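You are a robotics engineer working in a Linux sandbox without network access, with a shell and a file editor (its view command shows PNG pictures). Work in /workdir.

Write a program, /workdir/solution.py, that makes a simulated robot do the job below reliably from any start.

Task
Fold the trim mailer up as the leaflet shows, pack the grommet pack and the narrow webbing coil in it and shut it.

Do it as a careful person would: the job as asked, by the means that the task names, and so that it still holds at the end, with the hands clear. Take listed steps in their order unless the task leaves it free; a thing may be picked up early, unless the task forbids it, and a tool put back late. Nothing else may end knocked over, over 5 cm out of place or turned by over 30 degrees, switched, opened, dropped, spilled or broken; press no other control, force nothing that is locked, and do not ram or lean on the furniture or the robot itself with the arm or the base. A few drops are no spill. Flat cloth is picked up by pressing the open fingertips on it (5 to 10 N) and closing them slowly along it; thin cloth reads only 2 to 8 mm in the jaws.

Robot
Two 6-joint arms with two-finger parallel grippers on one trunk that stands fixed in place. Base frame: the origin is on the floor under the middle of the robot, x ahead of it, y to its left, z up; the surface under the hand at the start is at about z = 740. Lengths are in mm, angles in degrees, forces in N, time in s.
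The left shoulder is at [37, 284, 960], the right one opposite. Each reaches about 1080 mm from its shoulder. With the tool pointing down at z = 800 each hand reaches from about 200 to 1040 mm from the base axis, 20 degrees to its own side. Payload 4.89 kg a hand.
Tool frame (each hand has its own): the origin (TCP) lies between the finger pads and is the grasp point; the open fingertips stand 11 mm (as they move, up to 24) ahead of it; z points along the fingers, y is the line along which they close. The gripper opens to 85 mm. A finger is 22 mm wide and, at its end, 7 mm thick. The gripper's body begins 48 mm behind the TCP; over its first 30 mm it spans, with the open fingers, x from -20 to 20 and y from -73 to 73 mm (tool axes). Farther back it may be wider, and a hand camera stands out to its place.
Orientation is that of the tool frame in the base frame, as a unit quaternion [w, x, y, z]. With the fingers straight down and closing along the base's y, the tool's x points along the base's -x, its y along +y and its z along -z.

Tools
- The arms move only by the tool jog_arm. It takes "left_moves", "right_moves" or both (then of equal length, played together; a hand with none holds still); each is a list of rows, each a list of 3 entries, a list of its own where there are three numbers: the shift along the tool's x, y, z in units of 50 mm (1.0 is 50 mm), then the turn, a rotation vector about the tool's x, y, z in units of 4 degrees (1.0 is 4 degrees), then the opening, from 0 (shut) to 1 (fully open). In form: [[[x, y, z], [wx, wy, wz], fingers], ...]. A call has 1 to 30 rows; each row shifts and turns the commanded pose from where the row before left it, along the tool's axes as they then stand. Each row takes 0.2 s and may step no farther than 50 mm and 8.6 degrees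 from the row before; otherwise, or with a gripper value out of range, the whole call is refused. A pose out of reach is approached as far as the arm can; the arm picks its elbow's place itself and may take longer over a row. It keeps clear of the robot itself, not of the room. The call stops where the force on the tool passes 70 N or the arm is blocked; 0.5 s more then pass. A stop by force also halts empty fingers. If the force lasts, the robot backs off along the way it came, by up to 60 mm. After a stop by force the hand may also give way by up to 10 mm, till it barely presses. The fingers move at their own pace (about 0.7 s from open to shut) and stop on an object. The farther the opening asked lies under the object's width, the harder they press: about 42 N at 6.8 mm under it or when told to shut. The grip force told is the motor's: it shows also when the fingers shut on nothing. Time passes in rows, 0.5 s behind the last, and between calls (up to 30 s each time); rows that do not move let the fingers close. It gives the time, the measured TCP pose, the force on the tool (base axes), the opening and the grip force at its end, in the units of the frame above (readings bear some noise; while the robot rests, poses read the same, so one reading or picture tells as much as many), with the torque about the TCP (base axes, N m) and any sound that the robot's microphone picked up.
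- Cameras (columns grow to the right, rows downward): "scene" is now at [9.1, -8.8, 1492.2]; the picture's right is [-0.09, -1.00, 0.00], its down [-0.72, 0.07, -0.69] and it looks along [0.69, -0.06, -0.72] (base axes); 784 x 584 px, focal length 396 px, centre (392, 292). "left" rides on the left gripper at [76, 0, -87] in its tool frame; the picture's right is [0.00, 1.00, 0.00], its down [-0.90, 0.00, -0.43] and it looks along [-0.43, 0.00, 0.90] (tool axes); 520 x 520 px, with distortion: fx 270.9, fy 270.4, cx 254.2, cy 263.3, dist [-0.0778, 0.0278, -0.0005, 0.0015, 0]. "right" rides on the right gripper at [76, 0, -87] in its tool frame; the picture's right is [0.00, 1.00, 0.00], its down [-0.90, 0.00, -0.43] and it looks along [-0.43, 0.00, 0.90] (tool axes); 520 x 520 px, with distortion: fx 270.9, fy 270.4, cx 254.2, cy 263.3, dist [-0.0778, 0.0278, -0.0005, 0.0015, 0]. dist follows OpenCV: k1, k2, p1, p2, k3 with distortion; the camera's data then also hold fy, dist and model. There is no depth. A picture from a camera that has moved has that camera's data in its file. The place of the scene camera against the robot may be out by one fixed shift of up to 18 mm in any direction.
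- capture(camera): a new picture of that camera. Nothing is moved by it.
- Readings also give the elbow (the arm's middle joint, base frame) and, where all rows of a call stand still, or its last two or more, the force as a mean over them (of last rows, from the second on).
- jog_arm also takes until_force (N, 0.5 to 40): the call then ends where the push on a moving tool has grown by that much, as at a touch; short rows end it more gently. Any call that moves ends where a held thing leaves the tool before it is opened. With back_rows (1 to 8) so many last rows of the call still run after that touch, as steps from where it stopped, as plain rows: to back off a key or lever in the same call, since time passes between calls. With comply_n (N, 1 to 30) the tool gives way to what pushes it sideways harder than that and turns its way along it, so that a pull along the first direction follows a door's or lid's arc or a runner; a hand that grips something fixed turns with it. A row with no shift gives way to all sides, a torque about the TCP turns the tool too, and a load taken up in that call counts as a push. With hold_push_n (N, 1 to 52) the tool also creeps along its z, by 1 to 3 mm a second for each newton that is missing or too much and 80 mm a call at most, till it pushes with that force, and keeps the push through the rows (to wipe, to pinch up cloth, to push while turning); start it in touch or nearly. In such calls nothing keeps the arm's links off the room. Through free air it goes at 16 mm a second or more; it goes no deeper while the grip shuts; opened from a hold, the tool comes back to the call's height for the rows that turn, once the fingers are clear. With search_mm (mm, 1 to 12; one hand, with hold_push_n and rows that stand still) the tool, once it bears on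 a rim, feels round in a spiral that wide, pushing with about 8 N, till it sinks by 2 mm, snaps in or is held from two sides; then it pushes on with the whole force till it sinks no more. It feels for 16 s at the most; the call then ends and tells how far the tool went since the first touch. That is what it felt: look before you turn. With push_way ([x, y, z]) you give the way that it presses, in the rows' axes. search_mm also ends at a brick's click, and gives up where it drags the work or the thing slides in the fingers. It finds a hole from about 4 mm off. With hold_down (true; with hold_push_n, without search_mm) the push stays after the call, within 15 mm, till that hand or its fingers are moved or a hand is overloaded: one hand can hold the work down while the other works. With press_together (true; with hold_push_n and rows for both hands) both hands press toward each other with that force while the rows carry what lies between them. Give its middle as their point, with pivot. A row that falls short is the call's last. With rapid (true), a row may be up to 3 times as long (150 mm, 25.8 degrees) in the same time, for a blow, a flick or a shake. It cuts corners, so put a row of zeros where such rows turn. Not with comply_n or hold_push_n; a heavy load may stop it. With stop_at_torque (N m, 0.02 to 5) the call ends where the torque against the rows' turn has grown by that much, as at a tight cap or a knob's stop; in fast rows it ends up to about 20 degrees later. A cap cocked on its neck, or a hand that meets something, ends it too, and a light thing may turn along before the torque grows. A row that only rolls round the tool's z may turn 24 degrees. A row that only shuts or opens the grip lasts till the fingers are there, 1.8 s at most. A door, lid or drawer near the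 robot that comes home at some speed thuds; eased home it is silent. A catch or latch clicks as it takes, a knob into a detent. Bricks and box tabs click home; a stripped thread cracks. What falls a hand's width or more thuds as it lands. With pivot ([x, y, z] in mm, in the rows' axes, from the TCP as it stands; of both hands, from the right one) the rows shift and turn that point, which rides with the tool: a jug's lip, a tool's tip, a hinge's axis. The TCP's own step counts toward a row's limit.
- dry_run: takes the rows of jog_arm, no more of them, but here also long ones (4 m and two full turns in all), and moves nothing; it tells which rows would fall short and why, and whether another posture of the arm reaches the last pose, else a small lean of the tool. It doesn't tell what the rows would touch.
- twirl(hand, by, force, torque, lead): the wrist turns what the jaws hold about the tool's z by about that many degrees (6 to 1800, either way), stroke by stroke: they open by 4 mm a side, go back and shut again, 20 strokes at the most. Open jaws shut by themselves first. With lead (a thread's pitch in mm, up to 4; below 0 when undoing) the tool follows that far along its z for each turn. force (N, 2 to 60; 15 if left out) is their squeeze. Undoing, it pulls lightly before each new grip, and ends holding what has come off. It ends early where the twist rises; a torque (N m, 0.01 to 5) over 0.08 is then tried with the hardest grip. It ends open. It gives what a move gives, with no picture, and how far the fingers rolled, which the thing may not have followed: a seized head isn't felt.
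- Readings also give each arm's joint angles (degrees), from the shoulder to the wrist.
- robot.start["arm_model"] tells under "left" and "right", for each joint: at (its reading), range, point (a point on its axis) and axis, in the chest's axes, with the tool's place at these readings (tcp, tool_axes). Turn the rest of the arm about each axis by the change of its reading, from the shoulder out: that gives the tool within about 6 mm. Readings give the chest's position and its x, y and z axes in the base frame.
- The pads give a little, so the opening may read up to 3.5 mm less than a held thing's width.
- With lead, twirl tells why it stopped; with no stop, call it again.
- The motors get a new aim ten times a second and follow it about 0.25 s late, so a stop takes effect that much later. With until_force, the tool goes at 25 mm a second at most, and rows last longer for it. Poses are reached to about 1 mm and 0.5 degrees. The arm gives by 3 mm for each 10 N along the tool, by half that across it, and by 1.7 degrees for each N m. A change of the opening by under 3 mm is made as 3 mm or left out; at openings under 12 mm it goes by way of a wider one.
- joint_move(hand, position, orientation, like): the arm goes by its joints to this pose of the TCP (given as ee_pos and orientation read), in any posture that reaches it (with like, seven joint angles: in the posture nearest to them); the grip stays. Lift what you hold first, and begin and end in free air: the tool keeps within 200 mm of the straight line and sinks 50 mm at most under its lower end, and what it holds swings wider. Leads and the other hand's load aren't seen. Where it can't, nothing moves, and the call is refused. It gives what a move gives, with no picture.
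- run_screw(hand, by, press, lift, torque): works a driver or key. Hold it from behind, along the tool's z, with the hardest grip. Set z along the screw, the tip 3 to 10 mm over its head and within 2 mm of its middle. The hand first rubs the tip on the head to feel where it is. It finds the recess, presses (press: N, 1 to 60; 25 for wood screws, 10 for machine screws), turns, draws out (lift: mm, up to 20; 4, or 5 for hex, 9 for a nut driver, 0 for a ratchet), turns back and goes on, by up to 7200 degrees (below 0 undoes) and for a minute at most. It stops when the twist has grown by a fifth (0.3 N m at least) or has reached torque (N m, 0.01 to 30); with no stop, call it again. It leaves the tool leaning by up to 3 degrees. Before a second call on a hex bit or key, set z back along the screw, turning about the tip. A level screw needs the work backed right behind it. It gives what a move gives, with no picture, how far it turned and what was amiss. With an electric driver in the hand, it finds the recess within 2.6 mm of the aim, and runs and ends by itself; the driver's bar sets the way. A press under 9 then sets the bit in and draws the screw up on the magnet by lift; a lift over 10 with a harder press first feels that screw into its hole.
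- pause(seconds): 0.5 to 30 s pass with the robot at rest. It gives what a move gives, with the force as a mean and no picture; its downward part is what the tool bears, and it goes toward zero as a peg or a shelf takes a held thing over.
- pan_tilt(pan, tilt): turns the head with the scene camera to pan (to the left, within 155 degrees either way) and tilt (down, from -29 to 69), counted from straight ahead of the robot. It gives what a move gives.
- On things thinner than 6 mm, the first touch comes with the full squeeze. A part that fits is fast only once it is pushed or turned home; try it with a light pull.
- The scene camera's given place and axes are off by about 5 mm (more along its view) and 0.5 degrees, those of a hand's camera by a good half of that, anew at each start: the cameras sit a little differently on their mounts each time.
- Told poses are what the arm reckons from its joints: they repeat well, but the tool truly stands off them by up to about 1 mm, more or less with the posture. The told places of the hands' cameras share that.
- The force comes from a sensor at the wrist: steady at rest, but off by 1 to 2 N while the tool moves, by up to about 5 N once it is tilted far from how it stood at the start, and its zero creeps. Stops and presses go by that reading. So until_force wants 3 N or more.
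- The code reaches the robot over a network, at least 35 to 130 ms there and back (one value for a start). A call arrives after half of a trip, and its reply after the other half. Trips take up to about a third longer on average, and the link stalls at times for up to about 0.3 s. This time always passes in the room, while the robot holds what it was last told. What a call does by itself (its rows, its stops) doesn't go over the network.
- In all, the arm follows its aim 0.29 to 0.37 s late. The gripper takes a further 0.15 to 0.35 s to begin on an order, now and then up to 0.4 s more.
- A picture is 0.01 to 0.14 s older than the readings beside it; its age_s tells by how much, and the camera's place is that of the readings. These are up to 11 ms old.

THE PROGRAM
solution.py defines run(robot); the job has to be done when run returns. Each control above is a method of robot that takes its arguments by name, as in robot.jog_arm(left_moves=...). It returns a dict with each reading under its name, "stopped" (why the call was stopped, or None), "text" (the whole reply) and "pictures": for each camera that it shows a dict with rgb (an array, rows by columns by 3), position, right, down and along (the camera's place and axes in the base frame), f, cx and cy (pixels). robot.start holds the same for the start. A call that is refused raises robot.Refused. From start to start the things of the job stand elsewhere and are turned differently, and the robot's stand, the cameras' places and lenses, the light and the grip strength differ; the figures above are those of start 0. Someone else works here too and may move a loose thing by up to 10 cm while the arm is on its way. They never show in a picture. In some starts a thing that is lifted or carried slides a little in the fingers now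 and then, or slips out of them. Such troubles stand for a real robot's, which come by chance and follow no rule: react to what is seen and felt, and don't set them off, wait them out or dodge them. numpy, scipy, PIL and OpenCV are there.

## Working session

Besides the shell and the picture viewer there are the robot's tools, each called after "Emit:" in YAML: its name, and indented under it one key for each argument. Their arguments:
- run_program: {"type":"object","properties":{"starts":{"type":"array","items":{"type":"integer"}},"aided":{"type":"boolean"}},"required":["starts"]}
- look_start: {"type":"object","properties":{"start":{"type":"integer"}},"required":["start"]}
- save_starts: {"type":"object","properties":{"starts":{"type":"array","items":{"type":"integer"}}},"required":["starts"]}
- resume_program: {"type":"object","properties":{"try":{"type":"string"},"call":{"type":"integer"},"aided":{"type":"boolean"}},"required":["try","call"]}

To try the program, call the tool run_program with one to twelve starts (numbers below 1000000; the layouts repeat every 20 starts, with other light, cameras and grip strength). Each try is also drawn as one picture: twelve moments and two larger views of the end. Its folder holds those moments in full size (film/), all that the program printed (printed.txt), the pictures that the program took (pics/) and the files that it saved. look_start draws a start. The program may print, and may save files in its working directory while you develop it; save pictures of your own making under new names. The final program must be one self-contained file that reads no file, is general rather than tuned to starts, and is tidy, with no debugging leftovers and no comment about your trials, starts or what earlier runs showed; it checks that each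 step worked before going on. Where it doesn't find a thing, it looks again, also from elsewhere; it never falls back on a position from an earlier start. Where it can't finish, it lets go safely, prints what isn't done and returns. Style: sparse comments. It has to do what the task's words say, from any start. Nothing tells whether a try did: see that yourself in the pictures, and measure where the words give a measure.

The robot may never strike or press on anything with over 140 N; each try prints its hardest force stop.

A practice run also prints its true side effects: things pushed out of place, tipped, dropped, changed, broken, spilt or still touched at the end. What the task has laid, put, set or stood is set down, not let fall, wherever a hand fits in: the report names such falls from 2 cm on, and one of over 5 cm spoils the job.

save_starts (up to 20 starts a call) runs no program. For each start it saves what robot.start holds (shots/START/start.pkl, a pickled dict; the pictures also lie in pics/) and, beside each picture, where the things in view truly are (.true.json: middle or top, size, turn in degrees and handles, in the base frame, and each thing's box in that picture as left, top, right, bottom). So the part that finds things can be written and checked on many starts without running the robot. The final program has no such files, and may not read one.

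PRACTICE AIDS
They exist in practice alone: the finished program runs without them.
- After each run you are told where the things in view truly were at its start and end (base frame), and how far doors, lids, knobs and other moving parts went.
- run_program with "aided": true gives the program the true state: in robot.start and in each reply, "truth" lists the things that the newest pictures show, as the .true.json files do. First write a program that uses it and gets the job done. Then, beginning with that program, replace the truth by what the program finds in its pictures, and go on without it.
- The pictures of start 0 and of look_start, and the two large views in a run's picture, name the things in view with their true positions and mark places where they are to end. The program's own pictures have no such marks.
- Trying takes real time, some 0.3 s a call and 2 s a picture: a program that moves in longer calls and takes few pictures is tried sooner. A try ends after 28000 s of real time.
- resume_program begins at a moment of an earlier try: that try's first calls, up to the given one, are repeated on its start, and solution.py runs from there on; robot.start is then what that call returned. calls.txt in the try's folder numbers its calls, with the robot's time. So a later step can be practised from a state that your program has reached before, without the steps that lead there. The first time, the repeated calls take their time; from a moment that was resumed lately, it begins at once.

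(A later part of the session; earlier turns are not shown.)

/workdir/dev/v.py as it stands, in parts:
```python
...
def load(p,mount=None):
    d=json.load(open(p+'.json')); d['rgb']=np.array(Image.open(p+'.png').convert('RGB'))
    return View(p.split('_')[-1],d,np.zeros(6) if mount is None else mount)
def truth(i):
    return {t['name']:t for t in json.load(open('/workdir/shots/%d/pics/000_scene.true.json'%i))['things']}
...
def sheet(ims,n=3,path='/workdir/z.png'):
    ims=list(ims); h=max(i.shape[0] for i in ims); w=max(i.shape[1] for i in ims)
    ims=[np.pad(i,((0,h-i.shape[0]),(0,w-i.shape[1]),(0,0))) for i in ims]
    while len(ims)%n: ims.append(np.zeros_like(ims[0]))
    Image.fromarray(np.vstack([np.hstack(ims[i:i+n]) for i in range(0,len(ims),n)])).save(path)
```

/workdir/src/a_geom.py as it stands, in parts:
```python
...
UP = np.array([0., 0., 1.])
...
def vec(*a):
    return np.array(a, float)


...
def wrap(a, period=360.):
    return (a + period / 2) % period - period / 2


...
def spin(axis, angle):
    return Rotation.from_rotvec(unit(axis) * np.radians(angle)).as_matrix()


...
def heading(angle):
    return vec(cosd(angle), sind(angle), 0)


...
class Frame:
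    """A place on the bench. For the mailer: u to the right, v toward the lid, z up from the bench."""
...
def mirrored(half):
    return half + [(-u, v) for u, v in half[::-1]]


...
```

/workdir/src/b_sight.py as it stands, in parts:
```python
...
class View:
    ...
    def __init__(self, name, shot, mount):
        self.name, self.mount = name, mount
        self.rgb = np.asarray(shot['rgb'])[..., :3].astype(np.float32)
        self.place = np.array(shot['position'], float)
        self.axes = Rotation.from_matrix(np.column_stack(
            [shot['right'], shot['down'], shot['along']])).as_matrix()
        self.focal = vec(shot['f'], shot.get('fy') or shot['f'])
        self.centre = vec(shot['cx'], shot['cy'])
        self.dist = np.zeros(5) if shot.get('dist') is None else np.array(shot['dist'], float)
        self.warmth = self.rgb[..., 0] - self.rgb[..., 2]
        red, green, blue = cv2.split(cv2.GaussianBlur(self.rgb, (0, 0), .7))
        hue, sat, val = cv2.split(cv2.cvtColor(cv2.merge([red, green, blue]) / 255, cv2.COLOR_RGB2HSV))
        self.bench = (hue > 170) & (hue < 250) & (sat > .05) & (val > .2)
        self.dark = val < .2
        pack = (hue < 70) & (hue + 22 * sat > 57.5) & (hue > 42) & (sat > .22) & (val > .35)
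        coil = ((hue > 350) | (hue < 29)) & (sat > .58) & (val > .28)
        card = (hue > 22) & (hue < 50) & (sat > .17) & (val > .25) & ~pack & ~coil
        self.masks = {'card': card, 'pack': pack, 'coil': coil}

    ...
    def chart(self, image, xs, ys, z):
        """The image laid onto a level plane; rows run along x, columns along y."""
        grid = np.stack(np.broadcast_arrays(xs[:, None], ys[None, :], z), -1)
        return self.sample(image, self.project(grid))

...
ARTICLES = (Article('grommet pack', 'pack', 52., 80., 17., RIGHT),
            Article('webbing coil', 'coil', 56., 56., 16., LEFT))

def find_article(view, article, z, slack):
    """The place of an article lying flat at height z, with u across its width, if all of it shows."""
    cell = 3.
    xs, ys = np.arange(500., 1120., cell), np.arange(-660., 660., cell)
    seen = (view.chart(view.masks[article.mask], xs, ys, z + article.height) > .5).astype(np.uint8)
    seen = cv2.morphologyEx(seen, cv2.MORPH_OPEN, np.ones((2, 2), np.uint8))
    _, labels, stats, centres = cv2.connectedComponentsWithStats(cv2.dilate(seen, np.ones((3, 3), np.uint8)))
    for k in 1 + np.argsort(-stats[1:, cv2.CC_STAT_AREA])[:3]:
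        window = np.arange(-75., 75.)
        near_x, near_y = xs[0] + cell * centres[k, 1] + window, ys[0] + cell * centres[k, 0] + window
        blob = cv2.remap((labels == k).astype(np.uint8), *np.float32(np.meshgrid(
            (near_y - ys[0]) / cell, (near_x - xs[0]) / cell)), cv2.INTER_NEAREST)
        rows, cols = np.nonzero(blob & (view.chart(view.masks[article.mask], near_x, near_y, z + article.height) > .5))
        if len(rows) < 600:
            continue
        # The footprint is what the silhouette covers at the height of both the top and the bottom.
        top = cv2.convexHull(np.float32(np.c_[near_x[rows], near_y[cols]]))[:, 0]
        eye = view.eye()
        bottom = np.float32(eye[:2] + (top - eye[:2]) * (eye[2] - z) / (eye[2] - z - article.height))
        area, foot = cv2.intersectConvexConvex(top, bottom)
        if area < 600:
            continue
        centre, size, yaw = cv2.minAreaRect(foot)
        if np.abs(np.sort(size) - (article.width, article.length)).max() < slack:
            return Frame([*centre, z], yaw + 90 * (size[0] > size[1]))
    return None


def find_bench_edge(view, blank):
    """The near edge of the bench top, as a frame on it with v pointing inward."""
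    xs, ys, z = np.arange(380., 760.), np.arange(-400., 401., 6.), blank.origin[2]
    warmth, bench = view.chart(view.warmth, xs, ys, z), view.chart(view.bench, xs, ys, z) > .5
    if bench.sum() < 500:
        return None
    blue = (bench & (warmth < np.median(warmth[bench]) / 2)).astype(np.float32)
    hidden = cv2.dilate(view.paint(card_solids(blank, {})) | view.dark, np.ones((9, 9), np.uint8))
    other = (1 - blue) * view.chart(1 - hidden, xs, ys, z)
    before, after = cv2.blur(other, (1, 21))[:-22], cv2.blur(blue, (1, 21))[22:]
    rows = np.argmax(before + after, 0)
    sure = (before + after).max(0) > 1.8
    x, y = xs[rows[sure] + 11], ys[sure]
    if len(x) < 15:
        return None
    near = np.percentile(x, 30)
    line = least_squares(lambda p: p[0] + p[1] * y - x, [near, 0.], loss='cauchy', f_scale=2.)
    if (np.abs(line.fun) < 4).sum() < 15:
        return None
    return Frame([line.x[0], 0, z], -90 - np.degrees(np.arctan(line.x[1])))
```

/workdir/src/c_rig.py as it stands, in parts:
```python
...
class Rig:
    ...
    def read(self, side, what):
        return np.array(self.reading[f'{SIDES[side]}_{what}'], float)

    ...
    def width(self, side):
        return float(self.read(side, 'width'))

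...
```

Emit:
run_program:
  starts: [4,5,18]
  aided: true

```text
start 4: the program ran to its end; ended at 87 s after 61 calls; force stops 0; side effects: none; picture: runs/035_start4/film.png
truly, at the start (base frame, mm): trim mailer middle [796.0, 55.0, 741.0], turned 159.0 degrees; grommet pack middle [925.0, -329.0, 748.0], turned 6.0 degrees; trim mailer inside top [795.0, 51.0, 743.0], turned 159.0 degrees; narrow webbing coil middle [871.0, 224.0, 748.0], turned -90.0 degrees; trim mailer tuck flap middle [709.0, -179.0, 741.0], turned to -0.0 degrees (shut 90.0, open 0.0); trim mailer right front ear middle [719.0, 174.0, 741.0], turned to -0.0 degrees (shut 90.0, open 0.0); trim mailer right inner wall middle [622.0, 120.0, 741.0], turned to 0.0 degrees (shut 90.0, open 0.0); trim mailer right wall top middle [651.0, 109.0, 741.0], turned to 0.0 degrees (shut 90.0, open 0.0); trim mailer right outer wall middle [682.0, 98.0, 741.0], turned to -0.0 degrees (shut 90.0, open 0.0); trim mailer left lid wing middle [833.0, -141.0, 741.0], turned to 0.0 degrees (shut 90.0, open 0.0); trim mailer lid middle [737.0, -104.0, 741.0], turned to -0.0 degrees (shut 90.0, open 0.0); trim mailer right back ear middle [659.0, 16.0, 741.0], turned to 0.0 degrees (shut 90.0, open 0.0); trim mailer front wall middle [826.0, 134.0, 741.0], turned to 0.0 degrees (shut 90.0, open 0.0); trim mailer right lid wing middle [640.0, -69.0, 741.0], turned to 0.0 degrees (shut 90.0, open 0.0); trim mailer back wall middle [766.0, -26.0, 741.0], turned to -0.0 degrees (shut 90.0, open 0.0); trim mailer left back ear middle [874.0, -65.0, 741.0], turned to 0.0 degrees (shut 90.0, open 0.0)
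truly, at the end (base frame, mm): trim mailer middle [637.0, 1.0, 742.0], turned -90.0 degrees; grommet pack middle [925.0, -329.0, 748.0], turned 6.0 degrees; trim mailer inside top [641.0, 1.0, 743.0], turned -90.0 degrees; narrow webbing coil middle [871.0, 224.0, 748.0], turned -90.0 degrees; trim mailer right wall top middle [637.0, -154.0, 742.0], turned to 0.0 degrees (shut 90.0, open 0.0); trim mailer left wall top middle [638.0, 156.0, 742.0], turned to 0.1 degrees (shut 90.0, open 0.0); trim mailer right outer wall middle [637.0, -122.0, 742.0], turned to -0.0 degrees (shut 90.0, open 0.0); trim mailer left outer wall middle [638.0, 123.0, 742.0], turned to 0.0 degrees (shut 90.0, open 0.0); trim mailer right inner wall middle [637.0, -186.0, 742.0], turned to 0.0 degrees (shut 90.0, open 0.0); trim mailer left inner wall middle [638.0, 188.0, 742.0], turned to 0.0 degrees (shut 90.0, open 0.0); trim mailer right back ear middle [721.0, -114.0, 742.0], turned to 0.2 degrees (shut 90.0, open 0.0); trim mailer left back ear middle [722.0, 116.0, 742.0], turned to 0.1 degrees (shut 90.0, open 0.0); trim mailer left front ear middle [554.0, 116.0, 742.0], turned to 0.1 degrees (shut 90.0, open 0.0); trim mailer right front ear middle [553.0, -114.0, 742.0], turned to 0.0 degrees (shut 90.0, open 0.0); trim mailer right lid wing middle [807.0, -103.0, 742.0], turned to 0.2 degrees (shut 90.0, open 0.0); trim mailer left lid wing middle [808.0, 104.0, 742.0], turned to 0.2 degrees (shut 90.0, open 0.0)
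truly, parts that move: trim mailer tuck flap turns from 90 (shut) to 0 (open) degrees: -0 at the start, -0 to -0 on the way, 0 at the end; trim mailer right front ear turns from 90 (shut) to 0 (open) degrees: -0 at the start, -0 to 0.1 on the way, 0 at the end; trim mailer right inner wall turns from 90 (shut) to 0 (open) degrees: 0 at the start, 0 to 0 on the way, 0 at the end; trim mailer right wall top turns from 90 (shut) to 0 (open) degrees: 0 at the start, 0 to 0 on the way, 0 at the end; trim mailer right outer wall turns from 90 (shut) to 0 (open) degrees: -0 at the start, -0 to -0 on the way, -0 at the end; trim mailer left lid wing turns from 90 (shut) to 0 (open) degrees: 0 at the start, 0 to 0.2 on the way, 0.2 at the end; trim mailer lid turns from 90 (shut) to 0 (open) degrees: -0 at the start, -0 to 0.1 on the way, 0 at the end; trim mailer right back ear turns from 90 (shut) to 0 (open) degrees: 0 at the start, -0.1 to 0.2 on the way, 0.2 at the end
  6.5 surveyed [794.3  53.6 740. ] 159.4 |  | 796,55 y159 | L(0,0,0) R(0,0,0)   
  6.5 room grommet pack 103 |  | 796,55 y159 | L(0,0,0) R(0,0,0)   
  6.5 room webbing coil 68 |  | 796,55 y159 | L(0,0,0) R(0,0,0)   
 22.0 surveyed [737.3  33.1 740. ] 162.7 |  | 739,35 y163 | L(0,0,0) R(0,0,0)   
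 22.0 room grommet pack 109 |  | 739,35 y163 | L(0,0,0) R(0,0,0)   
 22.0 room webbing coil 78 |  | 739,35 y163 | L(0,0,0) R(0,0,0)   
 37.8 surveyed [689.4  16.5 740. ] 165.5 |  | 691,19 y166 | L(0,0,0) R(0,0,0)   
 37.8 room grommet pack 111 |  | 691,19 y166 | L(0,0,0) R(0,0,0)   
 37.8 room webbing coil 87 |  | 691,19 y166 | L(0,0,0) R(0,0,0)   
 51.0 surveyed [687.4  -0.2 739.6] -176.6 |  | 688,2 y-176 | L(0,0,0) R(0,0,0)   
 51.0 room grommet pack 109 |  | 688,2 y-176 | L(0,0,0) R(0,0,0)   
 51.0 room webbing coil 91 |  | 688,2 y-176 | L(0,0,0) R(0,0,0)   
 65.5 surveyed [660.3  -2.9 739.6] -119.9 |  | 659,1 y-120 | L(0,0,0) R(0,0,0)   
 65.5 room grommet pack 129 |  | 659,1 y-120 | L(0,0,0) R(0,0,0)   
 65.5 room webbing coil 111 |  | 659,1 y-120 | L(0,0,0) R(0,0,0)   
 74.5 surveyed [653.2   6.7 739.6] -101.5 |  | 653,8 y-101 | L(0,0,0) R(0,0,0)   
 74.5 room grommet pack 180 |  | 653,8 y-101 | L(0,0,0) R(0,0,0)   
 74.5 room webbing coil 121 |  | 653,8 y-101 | L(0,0,0) R(0,0,0)   
 82.5 surveyed [638.   -0.5 739.6] -90.2 |  | 637,1 y-90 | L(0,0,0) R(0,0,0)   
 82.5 room grommet pack 190 |  | 637,1 y-90 | L(0,0,0) R(0,0,0)   
 82.5 room webbing coil 121 |  | 637,1 y-90 | L(0,0,0) R(0,0,0)   
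 86.9 calibrated 664 0.9950387408218734 |  | 637,1 y-90 | L(0,0,0) R(0,0,0)   
STATE job.box = Frame([638.4, 0.9, 739.6], -90.10); job.bench = Frame([554.2, 0.0, 739.6], -89.36); job.level = {1: 739.6, -1: 739.7} ; job.rig.mounts.update({'scene': vec(*[20.22, 1.77, -1.71, 0.0, 0.0, 0.0]), 'left': vec(*[-3.93, 3.38, 1.5, 0.11, 0.33, -0.11]), 'right': vec(*[2.72, -2.19, 4.31, 0.11, -0.07, -0.19])})
grom[925, -329, 748] y6 t0 narr[871, 224, 748] y-90 t0

start 5: the program ran to its end; ended at 103 s after 91 calls; force stops 0; side effects: none; picture: runs/035_start5/film.png
truly, at the start (base frame, mm): trim mailer middle [690.0, 30.0, 741.0], turned -90.0 degrees; grommet pack middle [751.0, -246.0, 748.0], turned 20.0 degrees; trim mailer inside top [694.0, 30.0, 743.0], turned -90.0 degrees; narrow webbing coil middle [818.0, 324.0, 748.0], turned -70.0 degrees; trim mailer left inner wall middle [691.0, 216.0, 741.0], turned to 0.0 degrees (shut 90.0, open 0.0); trim mailer left front ear middle [606.0, 145.0, 741.0], turned to -0.0 degrees (shut 90.0, open 0.0); trim mailer left wall top middle [691.0, 185.0, 741.0], turned to 0.0 degrees (shut 90.0, open 0.0); trim mailer left outer wall middle [691.0, 152.0, 741.0], turned to -0.0 degrees (shut 90.0, open 0.0); trim mailer right front ear middle [606.0, -85.0, 741.0], turned to -0.0 degrees (shut 90.0, open 0.0); trim mailer right inner wall middle [689.0, -157.0, 741.0], turned to 0.0 degrees (shut 90.0, open 0.0); trim mailer right wall top middle [690.0, -125.0, 741.0], turned to 0.0 degrees (shut 90.0, open 0.0); trim mailer right outer wall middle [690.0, -93.0, 741.0], turned to -0.0 degrees (shut 90.0, open 0.0); trim mailer left back ear middle [775.0, 144.0, 741.0], turned to 0.0 degrees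 (shut 90.0, open 0.0); trim mailer front wall middle [605.0, 30.0, 741.0], turned to 0.0 degrees (shut 90.0, open 0.0); trim mailer right back ear middle [774.0, -85.0, 741.0], turned to 0.0 degrees (shut 90.0, open 0.0); trim mailer back wall middle [776.0, 29.0, 741.0], turned to -0.0 degrees (shut 90.0, open 0.0)
truly, at the end (base frame, mm): trim mailer middle [641.0, -1.0, 742.0], turned -91.0 degrees; grommet pack middle [745.0, -370.0, 748.0], turned 90.0 degrees; trim mailer inside top [645.0, -1.0, 743.0], turned -91.0 degrees; trim mailer left front ear middle [559.0, 116.0, 742.0], turned to 0.0 degrees (shut 90.0, open 0.0); trim mailer right back ear middle [722.0, -117.0, 742.0], turned to -0.0 degrees (shut 90.0, open 0.0); trim mailer right wall top middle [637.0, -155.0, 742.0], turned to 0.0 degrees (shut 90.0, open 0.0); trim mailer right outer wall middle [638.0, -123.0, 742.0], turned to -0.0 degrees (shut 90.0, open 0.0); trim mailer right inner wall middle [636.0, -187.0, 742.0], turned to 0.0 degrees (shut 90.0, open 0.0); trim mailer left wall top middle [644.0, 154.0, 742.0], turned to 0.2 degrees (shut 90.0, open 0.0); trim mailer left outer wall middle [644.0, 122.0, 742.0], turned to -0.0 degrees (shut 90.0, open 0.0); trim mailer left inner wall middle [645.0, 186.0, 742.0], turned to -0.0 degrees (shut 90.0, open 0.0); trim mailer right lid wing middle [809.0, -108.0, 742.0], turned to 0.0 degrees (shut 90.0, open 0.0); trim mailer back wall middle [726.0, -3.0, 742.0], turned to -0.0 degrees (shut 90.0, open 0.0); trim mailer front wall middle [556.0, 2.0, 741.0], turned to -0.0 degrees (shut 90.0, open 0.0); trim mailer right front ear middle [554.0, -113.0, 742.0], turned to 0.1 degrees (shut 90.0, open 0.0); trim mailer left back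 ear middle [728.0, 112.0, 742.0], turned to 0.1 degrees (shut 90.0, open 0.0)
truly, parts that move: trim mailer left inner wall turns from 90 (shut) to 0 (open) degrees: 0 at the start, 0 to 0 on the way, -0 at the end; trim mailer left front ear turns from 90 (shut) to 0 (open) degrees: -0 at the start, -0 to 0.3 on the way, 0 at the end; trim mailer left wall top turns from 90 (shut) to 0 (open) degrees: 0 at the start, 0 to 0.2 on the way, 0.2 at the end; trim mailer left outer wall turns from 90 (shut) to 0 (open) degrees: -0 at the start, -0 to -0 on the way, -0 at the end; trim mailer right front ear turns from 90 (shut) to 0 (open) degrees: -0 at the start, -0 to 0.1 on the way, 0.1 at the end; trim mailer right inner wall turns from 90 (shut) to 0 (open) degrees: 0 at the start, 0 to 0 on the way, 0 at the end; trim mailer right wall top turns from 90 (shut) to 0 (open) degrees: 0 at the start, 0 to 0 on the way, 0 at the end; trim mailer right outer wall turns from 90 (shut) to 0 (open) degrees: -0 at the start, -0 to -0 on the way, -0 at the end
0,0) R(0,0,0) [236.4  32.7 112.1]  
 14.2 down None |  | 690,30 y-90 | L(0,0,-1) R(1,0,-0) [274.4  61.5  15.9]  
 16.5 gripped 52.1 |  | 690,30 y-90 | L(0,0,-0) R(1,0,0) [277.2  62.6   6.9]  
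 20.1 carried 52.1 |  | 690,30 y-90 | L(-0,0,-0) R(0,0,0) [399.9  56.5  32.2]  
 21.0 carried 52.1 |  | 690,30 y-90 | L(0,0,-0) R(0,0,0) [399.5  56.   21.4]  
 23.1 set 52.1 |  | 690,30 y-90 | L(-0,0,-1) R(1,0,1) [399.6  56.6   6.8]  stopped in row 7 (right hand): the force on the to
 27.6 surveyed [694.   29.2 740. ] -90.4 |  | 690,30 y-90 | L(0,0,0) R(0,0,0)   
 27.6 room grommet pack 130 |  | 690,30 y-90 | L(0,0,0) R(0,0,0)   
 27.6 room webbing coil 103 |  | 690,30 y-90 | L(0,0,0) R(0,0,0)   
 39.8 surveyed [647.9   4.2 740. ] -92.9 |  | 644,4 y-93 | L(0,0,0) R(0,0,0)   
 39.8 room grommet pack 130 |  | 644,4 y-93 | L(0,0,0) R(0,0,0)   
 39.8 room webbing coil 103 |  | 644,4 y-93 | L(0,0,0) R(0,0,0)   
 48.2 surveyed [643.7  -0.4 740. ] -91.2 |  | 640,0 y-91 | L(0,0,0) R(0,0,0)   
 48.2 room grommet pack 130 |  | 640,0 y-91 | L(0,0,0) R(0,0,0)   
 48.2 room webbing coil 103 |  | 640,0 y-91 | L(0,0,0) R(0,0,0)   
 56.1 surveyed [644.   -0.4 740. ] -91.3 |  | 640,0 y-91 | L(0,0,0) R(0,0,0)   
 56.1 room grommet pack 130 |  | 640,0 y-91 | L(0,0,0) R(0,0,0)   
 56.1 room webbing coil 103 |  | 640,0 y-91 | L(0,0,0) R(0,0,0)   
 64.2 surveyed [644.   -0.8 740. ] -91.3 |  | 640,-1 y-91 | L(0,0,0) R(0,0,0)   
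 64.2 room grommet pack 130 |  | 640,-1 y-91 | L(0,0,0) R(0,0,0)   
 64.2 room webbing coil 103 |  | 640,-1 y-91 | L(0,0,0) R(0,0,0)   
 72.1 surveyed [643.7  -0.2 740. ] -90.9 |  | 639,0 y-91 | L(0,0,0) R(0,0,0)   
 72.1 room grommet pack 130 |  | 639,0 y-91 | L(0,0,0) R(0,0,0)   
 72.1 room webbing coil 103 |  | 639,0 y-91 | L(0,0,0) R(0,0,0)   
 80.3 surveyed [644.3  -0.5 740. ] -91.3 |  | 640,0 y-91 | L(0,0,0) R(0,0,0)   
 80.3 room grommet pack 130 |  | 640,0 y-91 | L(0,0,0) R(0,0,0)   
 80.3 room webbing coil 103 |  | 640,0 y-91 | L(0,0,0) R(0,0,0)   
 88.2 surveyed [643.7   0.2 740. ] -91.1 |  | 640,0 y-91 | L(0,0,0) R(0,0,0)   
 88.2 room grommet pack 130 |  | 640,0 y-91 | L(0,0,0) R(0,0,0)   
 88.2 room webbing coil 103 |  | 640,0 y-91 | L(0,0,0) R(0,0,0)   
 96.0 surveyed [643.9  -0.6 740. ] -91.2 |  | 640,0 y-91 | L(0,0,0) R(0,0,0)   
 96.0 room grommet pack 130 |  | 640,0 y-91 | L(0,0,0) R(0,0,0)   
 96.0 room webbing coil 103 |  | 640,0 y-91 | L(0,0,0) R(0,0,0)   
FAILURE the blank could not be lined up
102.9 fail |  | 641,-1 y-91 | L(0,0,0) R(0,0,0)

start 18: the program ran to its end; ended at 88 s after 89 calls; force stops 0; side effects: none; picture: runs/035_start18/film.png
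truly, at the start (base frame, mm): trim mailer middle [781.0, 3.0, 741.0], turned 156.0 degrees; grommet pack middle [931.0, -197.0, 748.0], turned -61.0 degrees; trim mailer inside top [779.0, -1.0, 743.0], turned 156.0 degrees; narrow webbing coil middle [926.0, 150.0, 748.0], turned -36.0 degrees; trim mailer right inner wall middle [610.0, 78.0, 741.0], turned to 0.0 degrees (shut 90.0, open 0.0); trim mailer tuck flap middle [681.0, -226.0, 741.0], turned to -0.0 degrees (shut 90.0, open 0.0); trim mailer right wall top middle [639.0, 65.0, 741.0], turned to 0.0 degrees (shut 90.0, open 0.0); trim mailer right front ear middle [709.0, 126.0, 741.0], turned to -0.0 degrees (shut 90.0, open 0.0); trim mailer lid middle [713.0, -152.0, 741.0], turned to -0.0 degrees (shut 90.0, open 0.0); trim mailer right outer wall middle [668.0, 52.0, 741.0], turned to -0.0 degrees (shut 90.0, open 0.0); trim mailer right lid wing middle [618.0, -112.0, 741.0], turned to 0.0 degrees (shut 90.0, open 0.0); trim mailer left lid wing middle [807.0, -194.0, 741.0], turned to 0.0 degrees (shut 90.0, open 0.0); trim mailer back wall middle [746.0, -76.0, 741.0], turned to -0.0 degrees (shut 90.0, open 0.0); trim mailer right back ear middle [642.0, -28.0, 741.0], turned to 0.0 degrees (shut 90.0, open 0.0); trim mailer front wall middle [815.0, 81.0, 741.0], turned to 0.0 degrees (shut 90.0, open 0.0); trim mailer left back ear middle [852.0, -120.0, 741.0], turned to 0.0 degrees (shut 90.0, open 0.0)
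truly, at the end (base frame, mm): trim mailer middle [781.0, 3.0, 741.0], turned 156.0 degrees; grommet pack middle [743.0, -371.0, 748.0], turned -90.0 degrees; trim mailer inside top [779.0, -1.0, 743.0], turned 156.0 degrees; narrow webbing coil middle [926.0, 150.0, 748.0], turned -36.0 degrees; trim mailer tuck flap middle [681.0, -226.0, 741.0], turned to -0.0 degrees (shut 90.0, open 0.0); trim mailer lid middle [713.0, -152.0, 741.0], turned to -0.0 degrees (shut 90.0, open 0.0)
truly, parts that move: trim mailer right inner wall turns from 90 (shut) to 0 (open) degrees: 0 at the start, 0 to 0 on the way, 0 at the end; trim mailer tuck flap turns from 90 (shut) to 0 (open) degrees: -0 at the start, -0 to -0 on the way, -0 at the end; trim mailer right wall top turns from 90 (shut) to 0 (open) degrees: 0 at the start, 0 to 0 on the way, 0 at the end; trim mailer right front ear turns from 90 (shut) to 0 (open) degrees: -0 at the start, -0 to -0 on the way, -0 at the end; trim mailer lid turns from 90 (shut) to 0 (open) degrees: -0 at the start, -0 to -0 on the way, -0 at the end; trim mailer right outer wall turns from 90 (shut) to 0 (open) degrees: -0 at the start, -0 to -0 on the way, -0 at the end; trim mailer right lid wing turns from 90 (shut) to 0 (open) degrees: 0 at the start, 0 to 0 on the way, 0 at the end; trim mailer left lid wing turns from 90 (shut) to 0 (open) degrees: 0 at the start, 0 to 0 on the way, 0 at the end
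  7.1 surveyed [780.4   3.4 740. ] 156.5 |  | 781,3 y156 | L(0,0,0) R(0,0,0)   
  7.1 room grommet pack 14 |  | 781,3 y156 | L(0,0,0) R(0,0,0)   
 10.7 over grommet pack [ 928.  -196.1  740. ] (array([ 931.4, -195.2,  740. ]), 120) |  | 781,3 y156 | L(-0,-1,0) R(0,0,0) [-187.3  155.   109.4]  
 14.9 down None |  | 781,3 y156 | L(-0,-0,-0) R(0,-0,-0) [-215.7  124.2   17.2]  
 17.2 gripped 51.9 |  | 781,3 y156 | L(-1,-1,0) R(0,-0,0) [-218.3  121.6    7.5]  
 20.9 carried 51.9 |  | 781,3 y156 | L(-0,1,1) R(0,0,0) [-115.9  355.7   32.3]  
 21.9 carried 51.9 |  | 781,3 y156 | L(0,1,0) R(0,0,0) [-115.9  356.    21.2]  
 24.1 set 51.9 |  | 781,3 y156 | L(0,0,1) R(-0,0,1) [-115.8  355.9    7.9]  stopped in row 7 (right hand): the force on the to
 28.8 surveyed [780.4   3.3 740. ] 156.5 |  | 781,3 y156 | L(0,0,0) R(0,0,0)   
 28.8 room grommet pack 91 |  | 781,3 y156 | L(0,0,0) R(0,0,0)   
 35.3 room webbing coil 35 |  | 781,3 y156 | L(0,0,0) R(0,0,0)   
 38.0 over webbing coil [925.2 148.4 740. ] None |  | 781,3 y156 | L(0,0,0) R(-0,0,0) [ -31.7 -184.7  108.7]  
 47.2 over webbing coil [924.8 148.4 740. ] None |  | 781,3 y156 | L(0,0,0) R(-0,0,0) [ -31.2 -185.6  107.5]  
 56.4 over webbing coil [924.6 149.3 740. ] None |  | 781,3 y156 | L(0,0,0) R(-0,-1,0) [ -32.4 -184.7  108.6]  
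 65.9 over webbing coil [924.6 148.3 740. ] None |  | 781,3 y156 | L(0,0,0) R(0,0,-0) [ -30.5 -185.5  107.1]  
 74.4 over webbing coil [923.7 151.3 740. ] None |  | 781,3 y156 | L(0,0,0) R(-0,0,0) [ -28.3 -189.1  106.8]  
 83.0 over webbing coil [925.2 146.2 740. ] None |  | 781,3 y156 | L(0,0,0) R(0,0,0) [ -31.6 -184.1  105.5]  
FAILURE the webbing coil could not be picked up
 87.3 fail |  | 781,3 y156 | L(0,0,0) R(0,0,0)
```

```bash
cd /workdir; ls runs/035_start18/pics/*.png | tr '\n' ' '; cat dev/v.py | head -40; cat dev/sh.py
```

```text
runs/035_start18/pics/000_left.png runs/035_start18/pics/000_right.png runs/035_start18/pics/000_scene.png runs/035_start18/pics/003_scene.png runs/035_start18/pics/005_left.png runs/035_start18/pics/006_right.png runs/035_start18/pics/009_right.png runs/035_start18/pics/022_left.png runs/035_start18/pics/023_right.png runs/035_start18/pics/024_scene.png runs/035_start18/pics/026_left.png runs/035_start18/pics/027_right.png runs/035_start18/pics/028_scene.png runs/035_start18/pics/030_left.png runs/035_start18/pics/031_right.png runs/035_start18/pics/032_scene.png runs/035_start18/pics/034_left.png runs/035_start18/pics/036_scene.png runs/035_start18/pics/038_left.png runs/035_start18/pics/039_right.png runs/035_start18/pics/040_scene.png runs/035_start18/pics/042_left.png runs/035_start18/pics/043_right.png runs/035_start18/pics/044_scene.png runs/035_start18/pics/046_left.png runs/035_start18/pics/048_scene.png runs/035_start18/pics/050_left.png runs/035_start18/pics/051_right.png runs/035_start18/pics/052_scene.png runs/035_start18/pics/054_left.png runs/035_start18/pics/055_right.png runs/035_start18/pics/056_scene.png runs/035_start18/pics/058_left.png runs/035_start18/pics/060_scene.png runs/035_start18/pics/062_left.png runs/035_start18/pics/063_right.png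 runs/035_start18/pics/064_scene.png runs/035_start18/pics/066_left.png runs/035_start18/pics/067_right.png runs/035_start18/pics/068_scene.png runs/035_start18/pics/070_left.png runs/035_start18/pics/072_scene.png runs/035_start18/pics/074_left.png runs/035_start18/pics/075_right.png runs/035_start18/pics/076_scene.png runs/035_start18/pics/078_left.png runs/035_start18/pics/081_scene.png runs/035_start18/pics/083_left.png runs/035_start18/pics/084_right.png runs/035_start18/pics/085_scene.png runs/035_start18/pics/087_left.png runs/035_start18/pics/089_scene.png runs/035_start18/pics/091_left.png runs/035_start18/pics/092_right.png runs/035_start18/pics/093_scene.png import json,pickle,time,sys,glob
from PIL import Image
for f in ('a_geom','b_sight'): exec(open('/workdir/src/%s.py'%f).read())
np.set_printoptions(suppress=True,linewidth=170,precision=2)
def load(p,mount=None):
    d=json.load(open(p+'.json')); d['rgb']=np.array(Image.open(p+'.png').convert('RGB'))
    return View(p.split('_')[-1],d,np.zeros(6) if mount is None else mount)
def truth(i):
    return {t['name']:t for t in json.load(open('/workdir/shots/%d/pics/000_scene.true.json'%i))['things']}
def overlay(v,frame,angles,S=2,reach=3):
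    im=cv2.resize(v.rgb.astype(np.uint8),None,fx=S,fy=S,interpolation=cv2.INTER_CUBIC)
    for o in outlines(angles).values():
        P=densify(o[:,:2],3)[0] if 0 else np.vstack([np.linspace(a,b,8) for a,b in zip(o,np.roll(o,-1,0))])
        cv2.polylines(im,[np.round(((v.project(frame.point(P))+.5)*S-.5)*8).astype(np.int32)],True,(255,255,255),1,cv2.LINE_AA,3)
    for p in match_outline(v,frame,angles,reach)[3]: cv2.circle(im,tuple(np.round((p+.5)*S-.5).astype(int).tolist()),1,(255,0,0),-1)
    return im
def sheet(ims,n=3,path='/workdir/z.png'):
    ims=list(ims); h=max(i.shape[0] for i in ims); w=max(i.shape[1] for i in ims)
    ims=[np.pad(i,((0,h-i.shape[0]),(0,w-i.shape[1]),(0,0))) for i in ims]
    while len(ims)%n: ims.append(np.zeros_like(ims[0]))
    Image.fromarray(np.vstack([np.hstack(ims[i:i+n]) for i in range(0,len(ims),n)])).save(path)
import sys
exec(open('/workdir/dev/v.py').read())
d=sorted(glob.glob('/workdir/runs/%s*'%sys.argv[1]))[0]
ps=sorted(glob.glob(d+'/pics/*.png'),key=lambda p:int(p.split('/')[-1].split('_')[0]))
if len(sys.argv)>2: ps=eval('ps['+sys.argv[2]+']')
print([p.split('/')[-1] for p in ps])
ims=[np.array(Image.open(p).convert('RGB')) for p in ps]
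sheet([i if i.shape[1]==520 else i[40:560,132:652] for i in ims],3)
```

```bash
cd /workdir; cat > dev/t15.py <<'E'
exec(open('/workdir/dev/v.py').read())
ims=[]
for p in ('035_start18/pics/034_left','035_start18/pics/009_right','034_start10/pics/250_right'):
    v=load('/workdir/runs/'+p); ims.append(v.rgb.astype(np.uint8))
for p in ('035_start18/pics/034_left','035_start18/pics/009_right','034_start10/pics/250_right'):
    v=load('/workdir/runs/'+p)
    m=np.zeros((520,520,3),np.uint8); m[v.masks['card']]=(120,90,50); m[v.masks['pack']]=(255,255,0); m[v.masks['coil']]=(255,0,0); m[v.bench]=(0,0,200); ims.append(m)
sheet(ims,3)
E
python3 dev/t15.py
```

```text
(no output)
```

View /workdir/z.png

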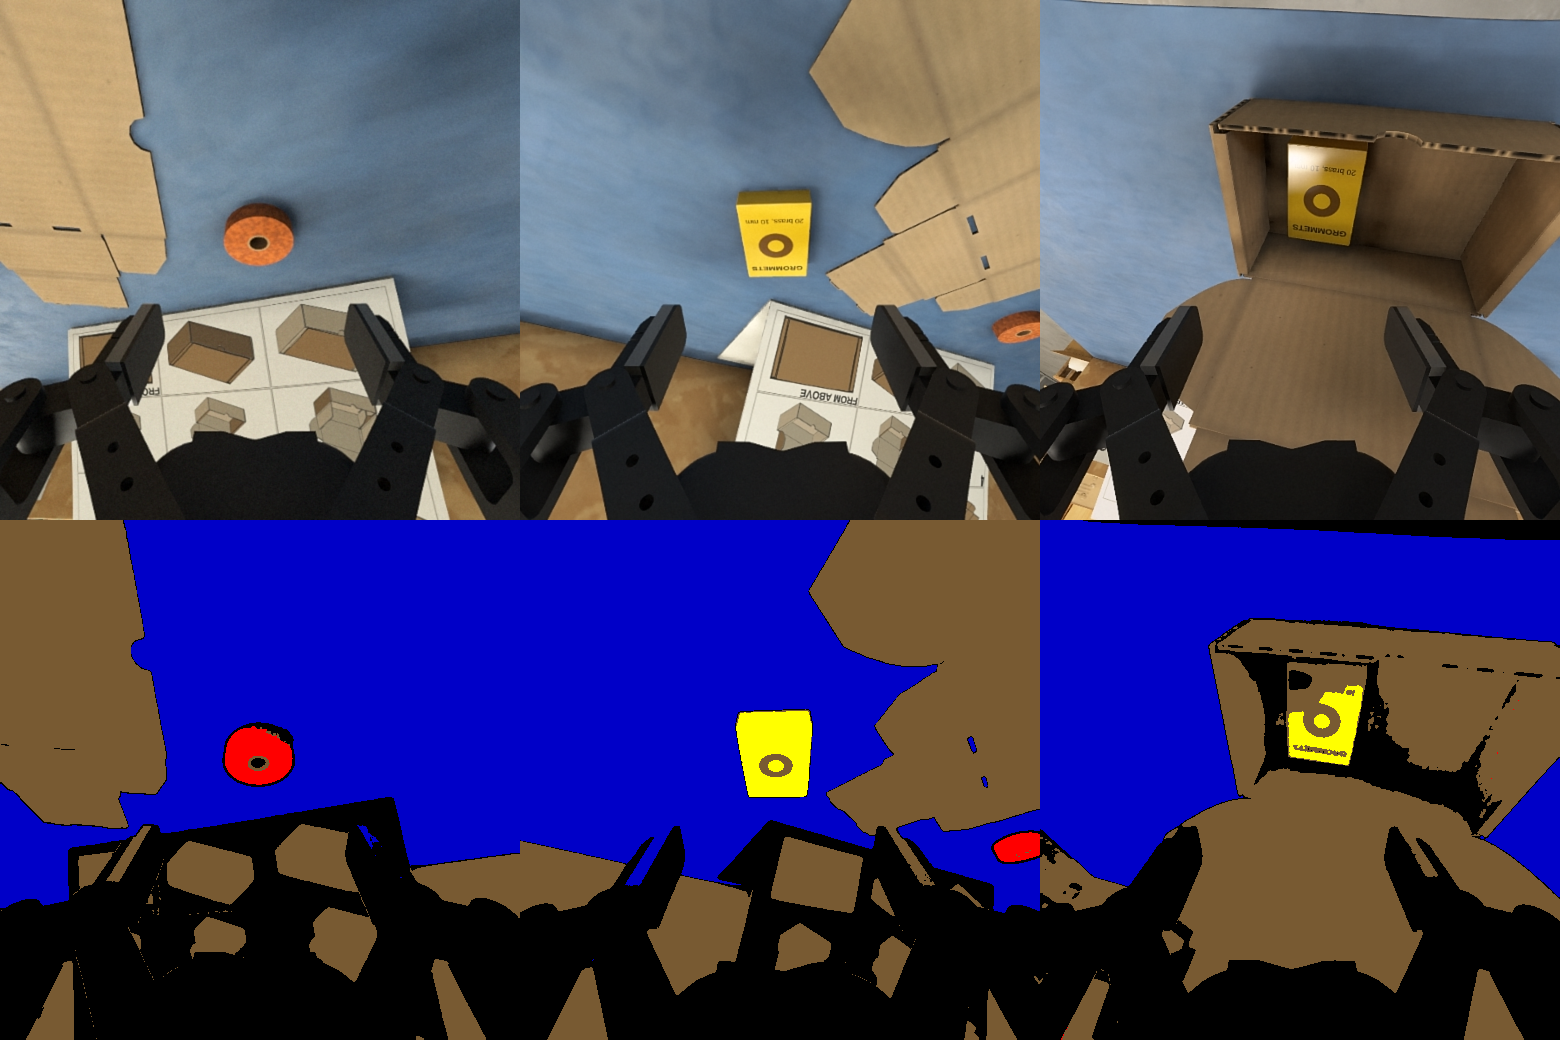

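```bash
cd /workdir; python3 - <<'E'
import re
s=open('src/b_sight.py').read()
a=s.index('def find_article'); b=s.index('def find_bench_edge')
new='''def footprint(article):
    if article.length > article.width:
        return vec(*mirrored([(article.width / 2, -article.length / 2), (article.width / 2, article.length / 2)]))
    return np.array([heading(angle)[:2] for angle in range(0, 360, 15)]) * article.width / 2


def match_article(view, article, z, near):
    """Lays the article's silhouette over its colour and off the bench; returns its place if that fits."""
    top, eye, window = z + article.height, view.eye(), np.arange(-100., 101.)
    colour, bench, card = (view.chart(mask, near[0] + window, near[1] + window, top)
                           for mask in (view.masks[article.mask], view.bench, view.masks['card']))
    sink, best = article.height / (eye[2] - z), (-np.inf,)
    for yaw in range(0, 180 if article.length > article.width else 1, 2):
        outline = footprint(article) @ spin(UP, yaw)[:2, :2].T
        corners = np.vstack([outline, outline + sink * (eye[:2] - near - outline)])
        shape = np.zeros((141, 141), np.float32)
        cv2.fillConvexPoly(shape, cv2.convexHull(np.int32((corners[:, ::-1] + 70) * 8)), 1., shift=3)
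        _, score, _, place = cv2.minMaxLoc(cv2.matchTemplate(colour - bench, shape, cv2.TM_CCORR))
        if score > best[0]:
            best = score, yaw, place, shape
    _, yaw, (col, row), shape = best
    inner, outer = cv2.erode(shape, np.ones((5, 5))) > 0, cv2.dilate(shape, np.ones((21, 21))) > 0
    outer &= cv2.dilate(shape, np.ones((9, 9))) == 0
    colour, bench, card = (chart[row:row + 141, col:col + 141] for chart in (colour, bench, card))
    if (colour[inner].mean() > .4 and bench[inner].mean() < .15 and colour[outer].mean() < .1
            and (bench + card)[outer].mean() > .5):
        return Frame([near[0] + row - 30, near[1] + col - 30, z], yaw)
    return None


def find_article(view, article, z):
    """The place of an article lying flat at height z, with u across its width."""
    xs, ys = np.arange(500., 1120., 3), np.arange(-660., 660., 3)
    seen = cv2.blur(view.chart(view.masks[article.mask], xs, ys, z + article.height), (19, 19))
    for _ in range(3):
        _, share, _, (col, row) = cv2.minMaxLoc(seen)
        if share > .2 and (place := match_article(view, article, z, vec(xs[row], ys[col]))):
            return place
        cv2.circle(seen, (col, row), 22, 0, -1)
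    return None


'''
s=s[:a]+new+s[b:]
s=s.replace("(sat > .58) & (val > .28)","(sat > .58) & (val > .2)")
open('src/b_sight.py','w').write(s)
for f in ('d_job','f_pack'):
    s=open('src/%s.py'%f).read()
    s=re.sub(r'(find_article\([^\n]*?), (14|7|9)\)',r'\1)',s)
    open('src/%s.py'%f,'w').write(s)
E
grep -n "find_article" src/*.py
cat > dev/t14.py <<'E'
exec(open('/workdir/dev/v.py').read())
N=('grommet pack','narrow webbing coil')
t=time.time()
for i in range(20):
    v=load('/workdir/shots/%d/pics/000_scene'%i); D=truth(i); o=[]
    for a,n in zip(ARTICLES,N):
        p=find_article(v,a,740.)
        o.append(None if p is None else (np.round(p.origin[:2]-D[n]['centre'][:2]).tolist() if n in D else p.origin, round(wrap(p.yaw-D[n]['yaw'],180)) if a.slot>0 else ''))
    print(i,o)
print(time.time()-t)
for r,pos in (('035_start18',[(931,-197),(926,150)]),('035_start5',[(751,-246),(818,324)]),('034_start10',[(918,-275),(861,225)])):
  for p in sorted(glob.glob('/workdir/runs/%s/pics/*.png'%r))[:22]:
    v=load(p[:-4]); o=[]
    for a,q in zip(ARTICLES,pos):
        f=find_article(v,a,740.); o.append(f and (np.round(f.origin[:2]-q).tolist(),round(f.yaw)))
    print(r,p.split('/')[-1],o)
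E
python3 dev/t14.py
```

```text
src/b_sight.py:225:def find_article(view, article, z):
src/d_job.py:38:            self.places[article] = find_article(view, article, self.box.origin[2]) or self.places.get(article)
src/f_pack.py:14:                if place := find_article(view, article, z):
src/f_pack.py:43:            seen = find_article(rig.look(side), article, place.origin[2])
src/f_pack.py:128:        seen = find_article(rig.look(side), article, self.box.origin[2] + CARD)
0 [([6.0, 1.0], -1), ([2.0, 5.0], '')]
1 [([15.0, -23.0], -1), ([11.0, -19.0], '')]
2 [([-7.0, 1.0], 2), ([-1.0, 0.0], '')]
3 [([17.0, 15.0], 0), ([18.0, 18.0], '')]
4 [([3.0, 18.0], 0), ([7.0, 21.0], '')]
5 [([-16.0, 6.0], 0), ([-15.0, 2.0], '')]
6 [([5.0, -11.0], -1), ([5.0, -5.0], '')]
7 [([0.0, 15.0], 0), ([4.0, 16.0], '')]
8 [([-6.0, -2.0], 1), ([-5.0, -5.0], '')]
9 [([24.0, -2.0], -2), ([23.0, 3.0], '')]
10 [([8.0, -4.0], -3), ([14.0, -2.0], '')]
11 [([2.0, 10.0], -1), ([5.0, 8.0], '')]
12 [([7.0, -7.0], 1), ([2.0, -11.0], '')]
13 [([4.0, -7.0], 3), ([1.0, 2.0], '')]
14 [([14.0, -14.0], 2), ([7.0, -13.0], '')]
15 [([13.0, -8.0], -4), ([18.0, -3.0], '')]
16 [([27.0, 12.0], 0), ([30.0, 28.0], '')]
17 [([27.0, 2.0], 1), ([29.0, 8.0], '')]
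18 [([-2.0, 0.0], -1), ([0.0, 0.0], '')]
19 [([27.0, -1.0], -1), ([25.0, 5.0], '')]
3.6646971702575684
035_start18 000_left.png [None, ([-4.0, 0.0], 0)]
035_start18 000_right.png [([-5.0, 1.0], 120), ([-6.0, 0.0], 0)]
035_start18 000_scene.png [([-2.0, 0.0], 118), ([0.0, 0.0], 0)]
035_start18 003_scene.png [([-1.0, 1.0], 118), ([1.0, 0.0], 0)]
035_start18 005_left.png [([0.0, 0.0], 118), None]
035_start18 006_right.png [None, ([-3.0, 4.0], 0)]
035_start18 009_right.png [([-3.0, 1.0], 120), ([-4.0, -2.0], 0)]
035_start18 022_left.png [None, None]
035_start18 023_right.png [([-190.0, -172.0], 90), ([-3.0, 4.0], 0)]
035_start18 024_scene.png [([-190.0, -174.0], 90), ([1.0, 1.0], 0)]
035_start18 026_left.png [None, ([-1.0, -1.0], 0)]
035_start18 027_right.png [([-192.0, -172.0], 90), ([-8.0, -2.0], 0)]
035_start18 028_scene.png [([-190.0, -173.0], 90), ([1.0, 0.0], 0)]
035_start18 030_left.png [None, ([0.0, -2.0], 0)]
035_start18 031_right.png [None, ([-6.0, 1.0], 0)]
035_start18 032_scene.png [([-188.0, -174.0], 90), ([1.0, 0.0], 0)]
035_start18 034_left.png [None, ([0.0, 0.0], 0)]
035_start18 036_scene.png [([-188.0, -174.0], 90), ([1.0, 1.0], 0)]
035_start18 038_left.png [None, ([-2.0, 0.0], 0)]
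035_start18 039_right.png [([-192.0, -172.0], 90), ([-8.0, -2.0], 0)]
035_start18 040_scene.png [([-190.0, -173.0], 90), ([1.0, 1.0], 0)]
035_start18 042_left.png [None, ([-1.0, -1.0], 0)]
035_start5 000_left.png [None, ([9.0, 2.0], 0)]
035_start5 000_right.png [([5.0, -1.0], 18), None]
035_start5 000_scene.png [([-16.0, 6.0], 20), ([-15.0, 2.0], 0)]
035_start5 003_scene.png [([-16.0, 6.0], 20), ([-15.0, 2.0], 0)]
035_start5 005_left.png [None, ([7.0, 5.0], 0)]
035_start5 006_right.png [([2.0, -2.0], 20), None]
035_start5 009_right.png [([2.0, -3.0], 20), None]
035_start5 022_left.png [None, ([7.0, 5.0], 0)]
035_start5 023_right.png [([-5.0, -127.0], 90), None]
035_start5 026_left.png [None, None]
035_start5 027_right.png [None, None]
035_start5 034_left.png [None, ([9.0, 6.0], 0)]
035_start5 035_right.png [([-5.0, -127.0], 90), None]
035_start5 038_left.png [None, None]
035_start5 039_right.png [None, None]
035_start5 043_left.png [None, ([9.0, 6.0], 0)]
035_start5 044_right.png [([-5.0, -128.0], 90), None]
035_start5 047_left.png [None, None]
035_start5 048_right.png [None, None]
035_start5 053_left.png [None, ([9.0, 6.0], 0)]
035_start5 054_right.png [([-5.0, -127.0], 90), None]
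035_start5 057_left.png [None, None]
034_start10 232_scene.png [([7.0, -4.0], 68), ([12.0, -2.0], 0)]
034_start10 234_left.png [None, None]
034_start10 235_right.png [None, None]
034_start10 236_scene.png [([7.0, -4.0], 68), ([12.0, -2.0], 0)]
034_start10 238_right.png [([2.0, 0.0], 70), None]
034_start10 250_right.png [None, None]
034_start10 252_left.png [([-256.0, 224.0], 88), None]
034_start10 253_right.png [([-258.0, 259.0], 84), None]
034_start10 254_scene.png [([-236.0, 237.0], 94), ([12.0, -2.0], 0)]
034_start10 256_left.png [None, ([-1.0, -2.0], 0)]
034_start10 268_left.png [([-255.0, 235.0], 90), ([-206.0, -187.0], 0)]
034_start10 270_left.png [([-257.0, 224.0], 90), ([-204.0, -196.0], 0)]
034_start10 271_right.png [([-258.0, 251.0], 86), ([-205.0, -181.0], 0)]
034_start10 272_scene.png [([-237.0, 232.0], 2), ([-191.0, -188.0], 0)]
034_start10 284_left.png [([-256.0, 223.0], 88), ([-204.0, -196.0], 0)]
034_start10 285_right.png [([-257.0, 251.0], 86), ([-204.0, -181.0], 0)]
034_start10 286_scene.png [([-237.0, 240.0], 2), ([-190.0, -189.0], 0)]
034_start10 298_left.png [([-254.0, 225.0], 88), ([-202.0, -195.0], 0)]
034_start10 299_right.png [([-254.0, 257.0], 84), ([-202.0, -181.0], 0)]
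034_start10 300_scene.png [([-234.0, 225.0], 0), ([-189.0, -189.0], 0)]
034_start10 327_left.png [None, None]
034_start10 328_right.png [None, None]
```

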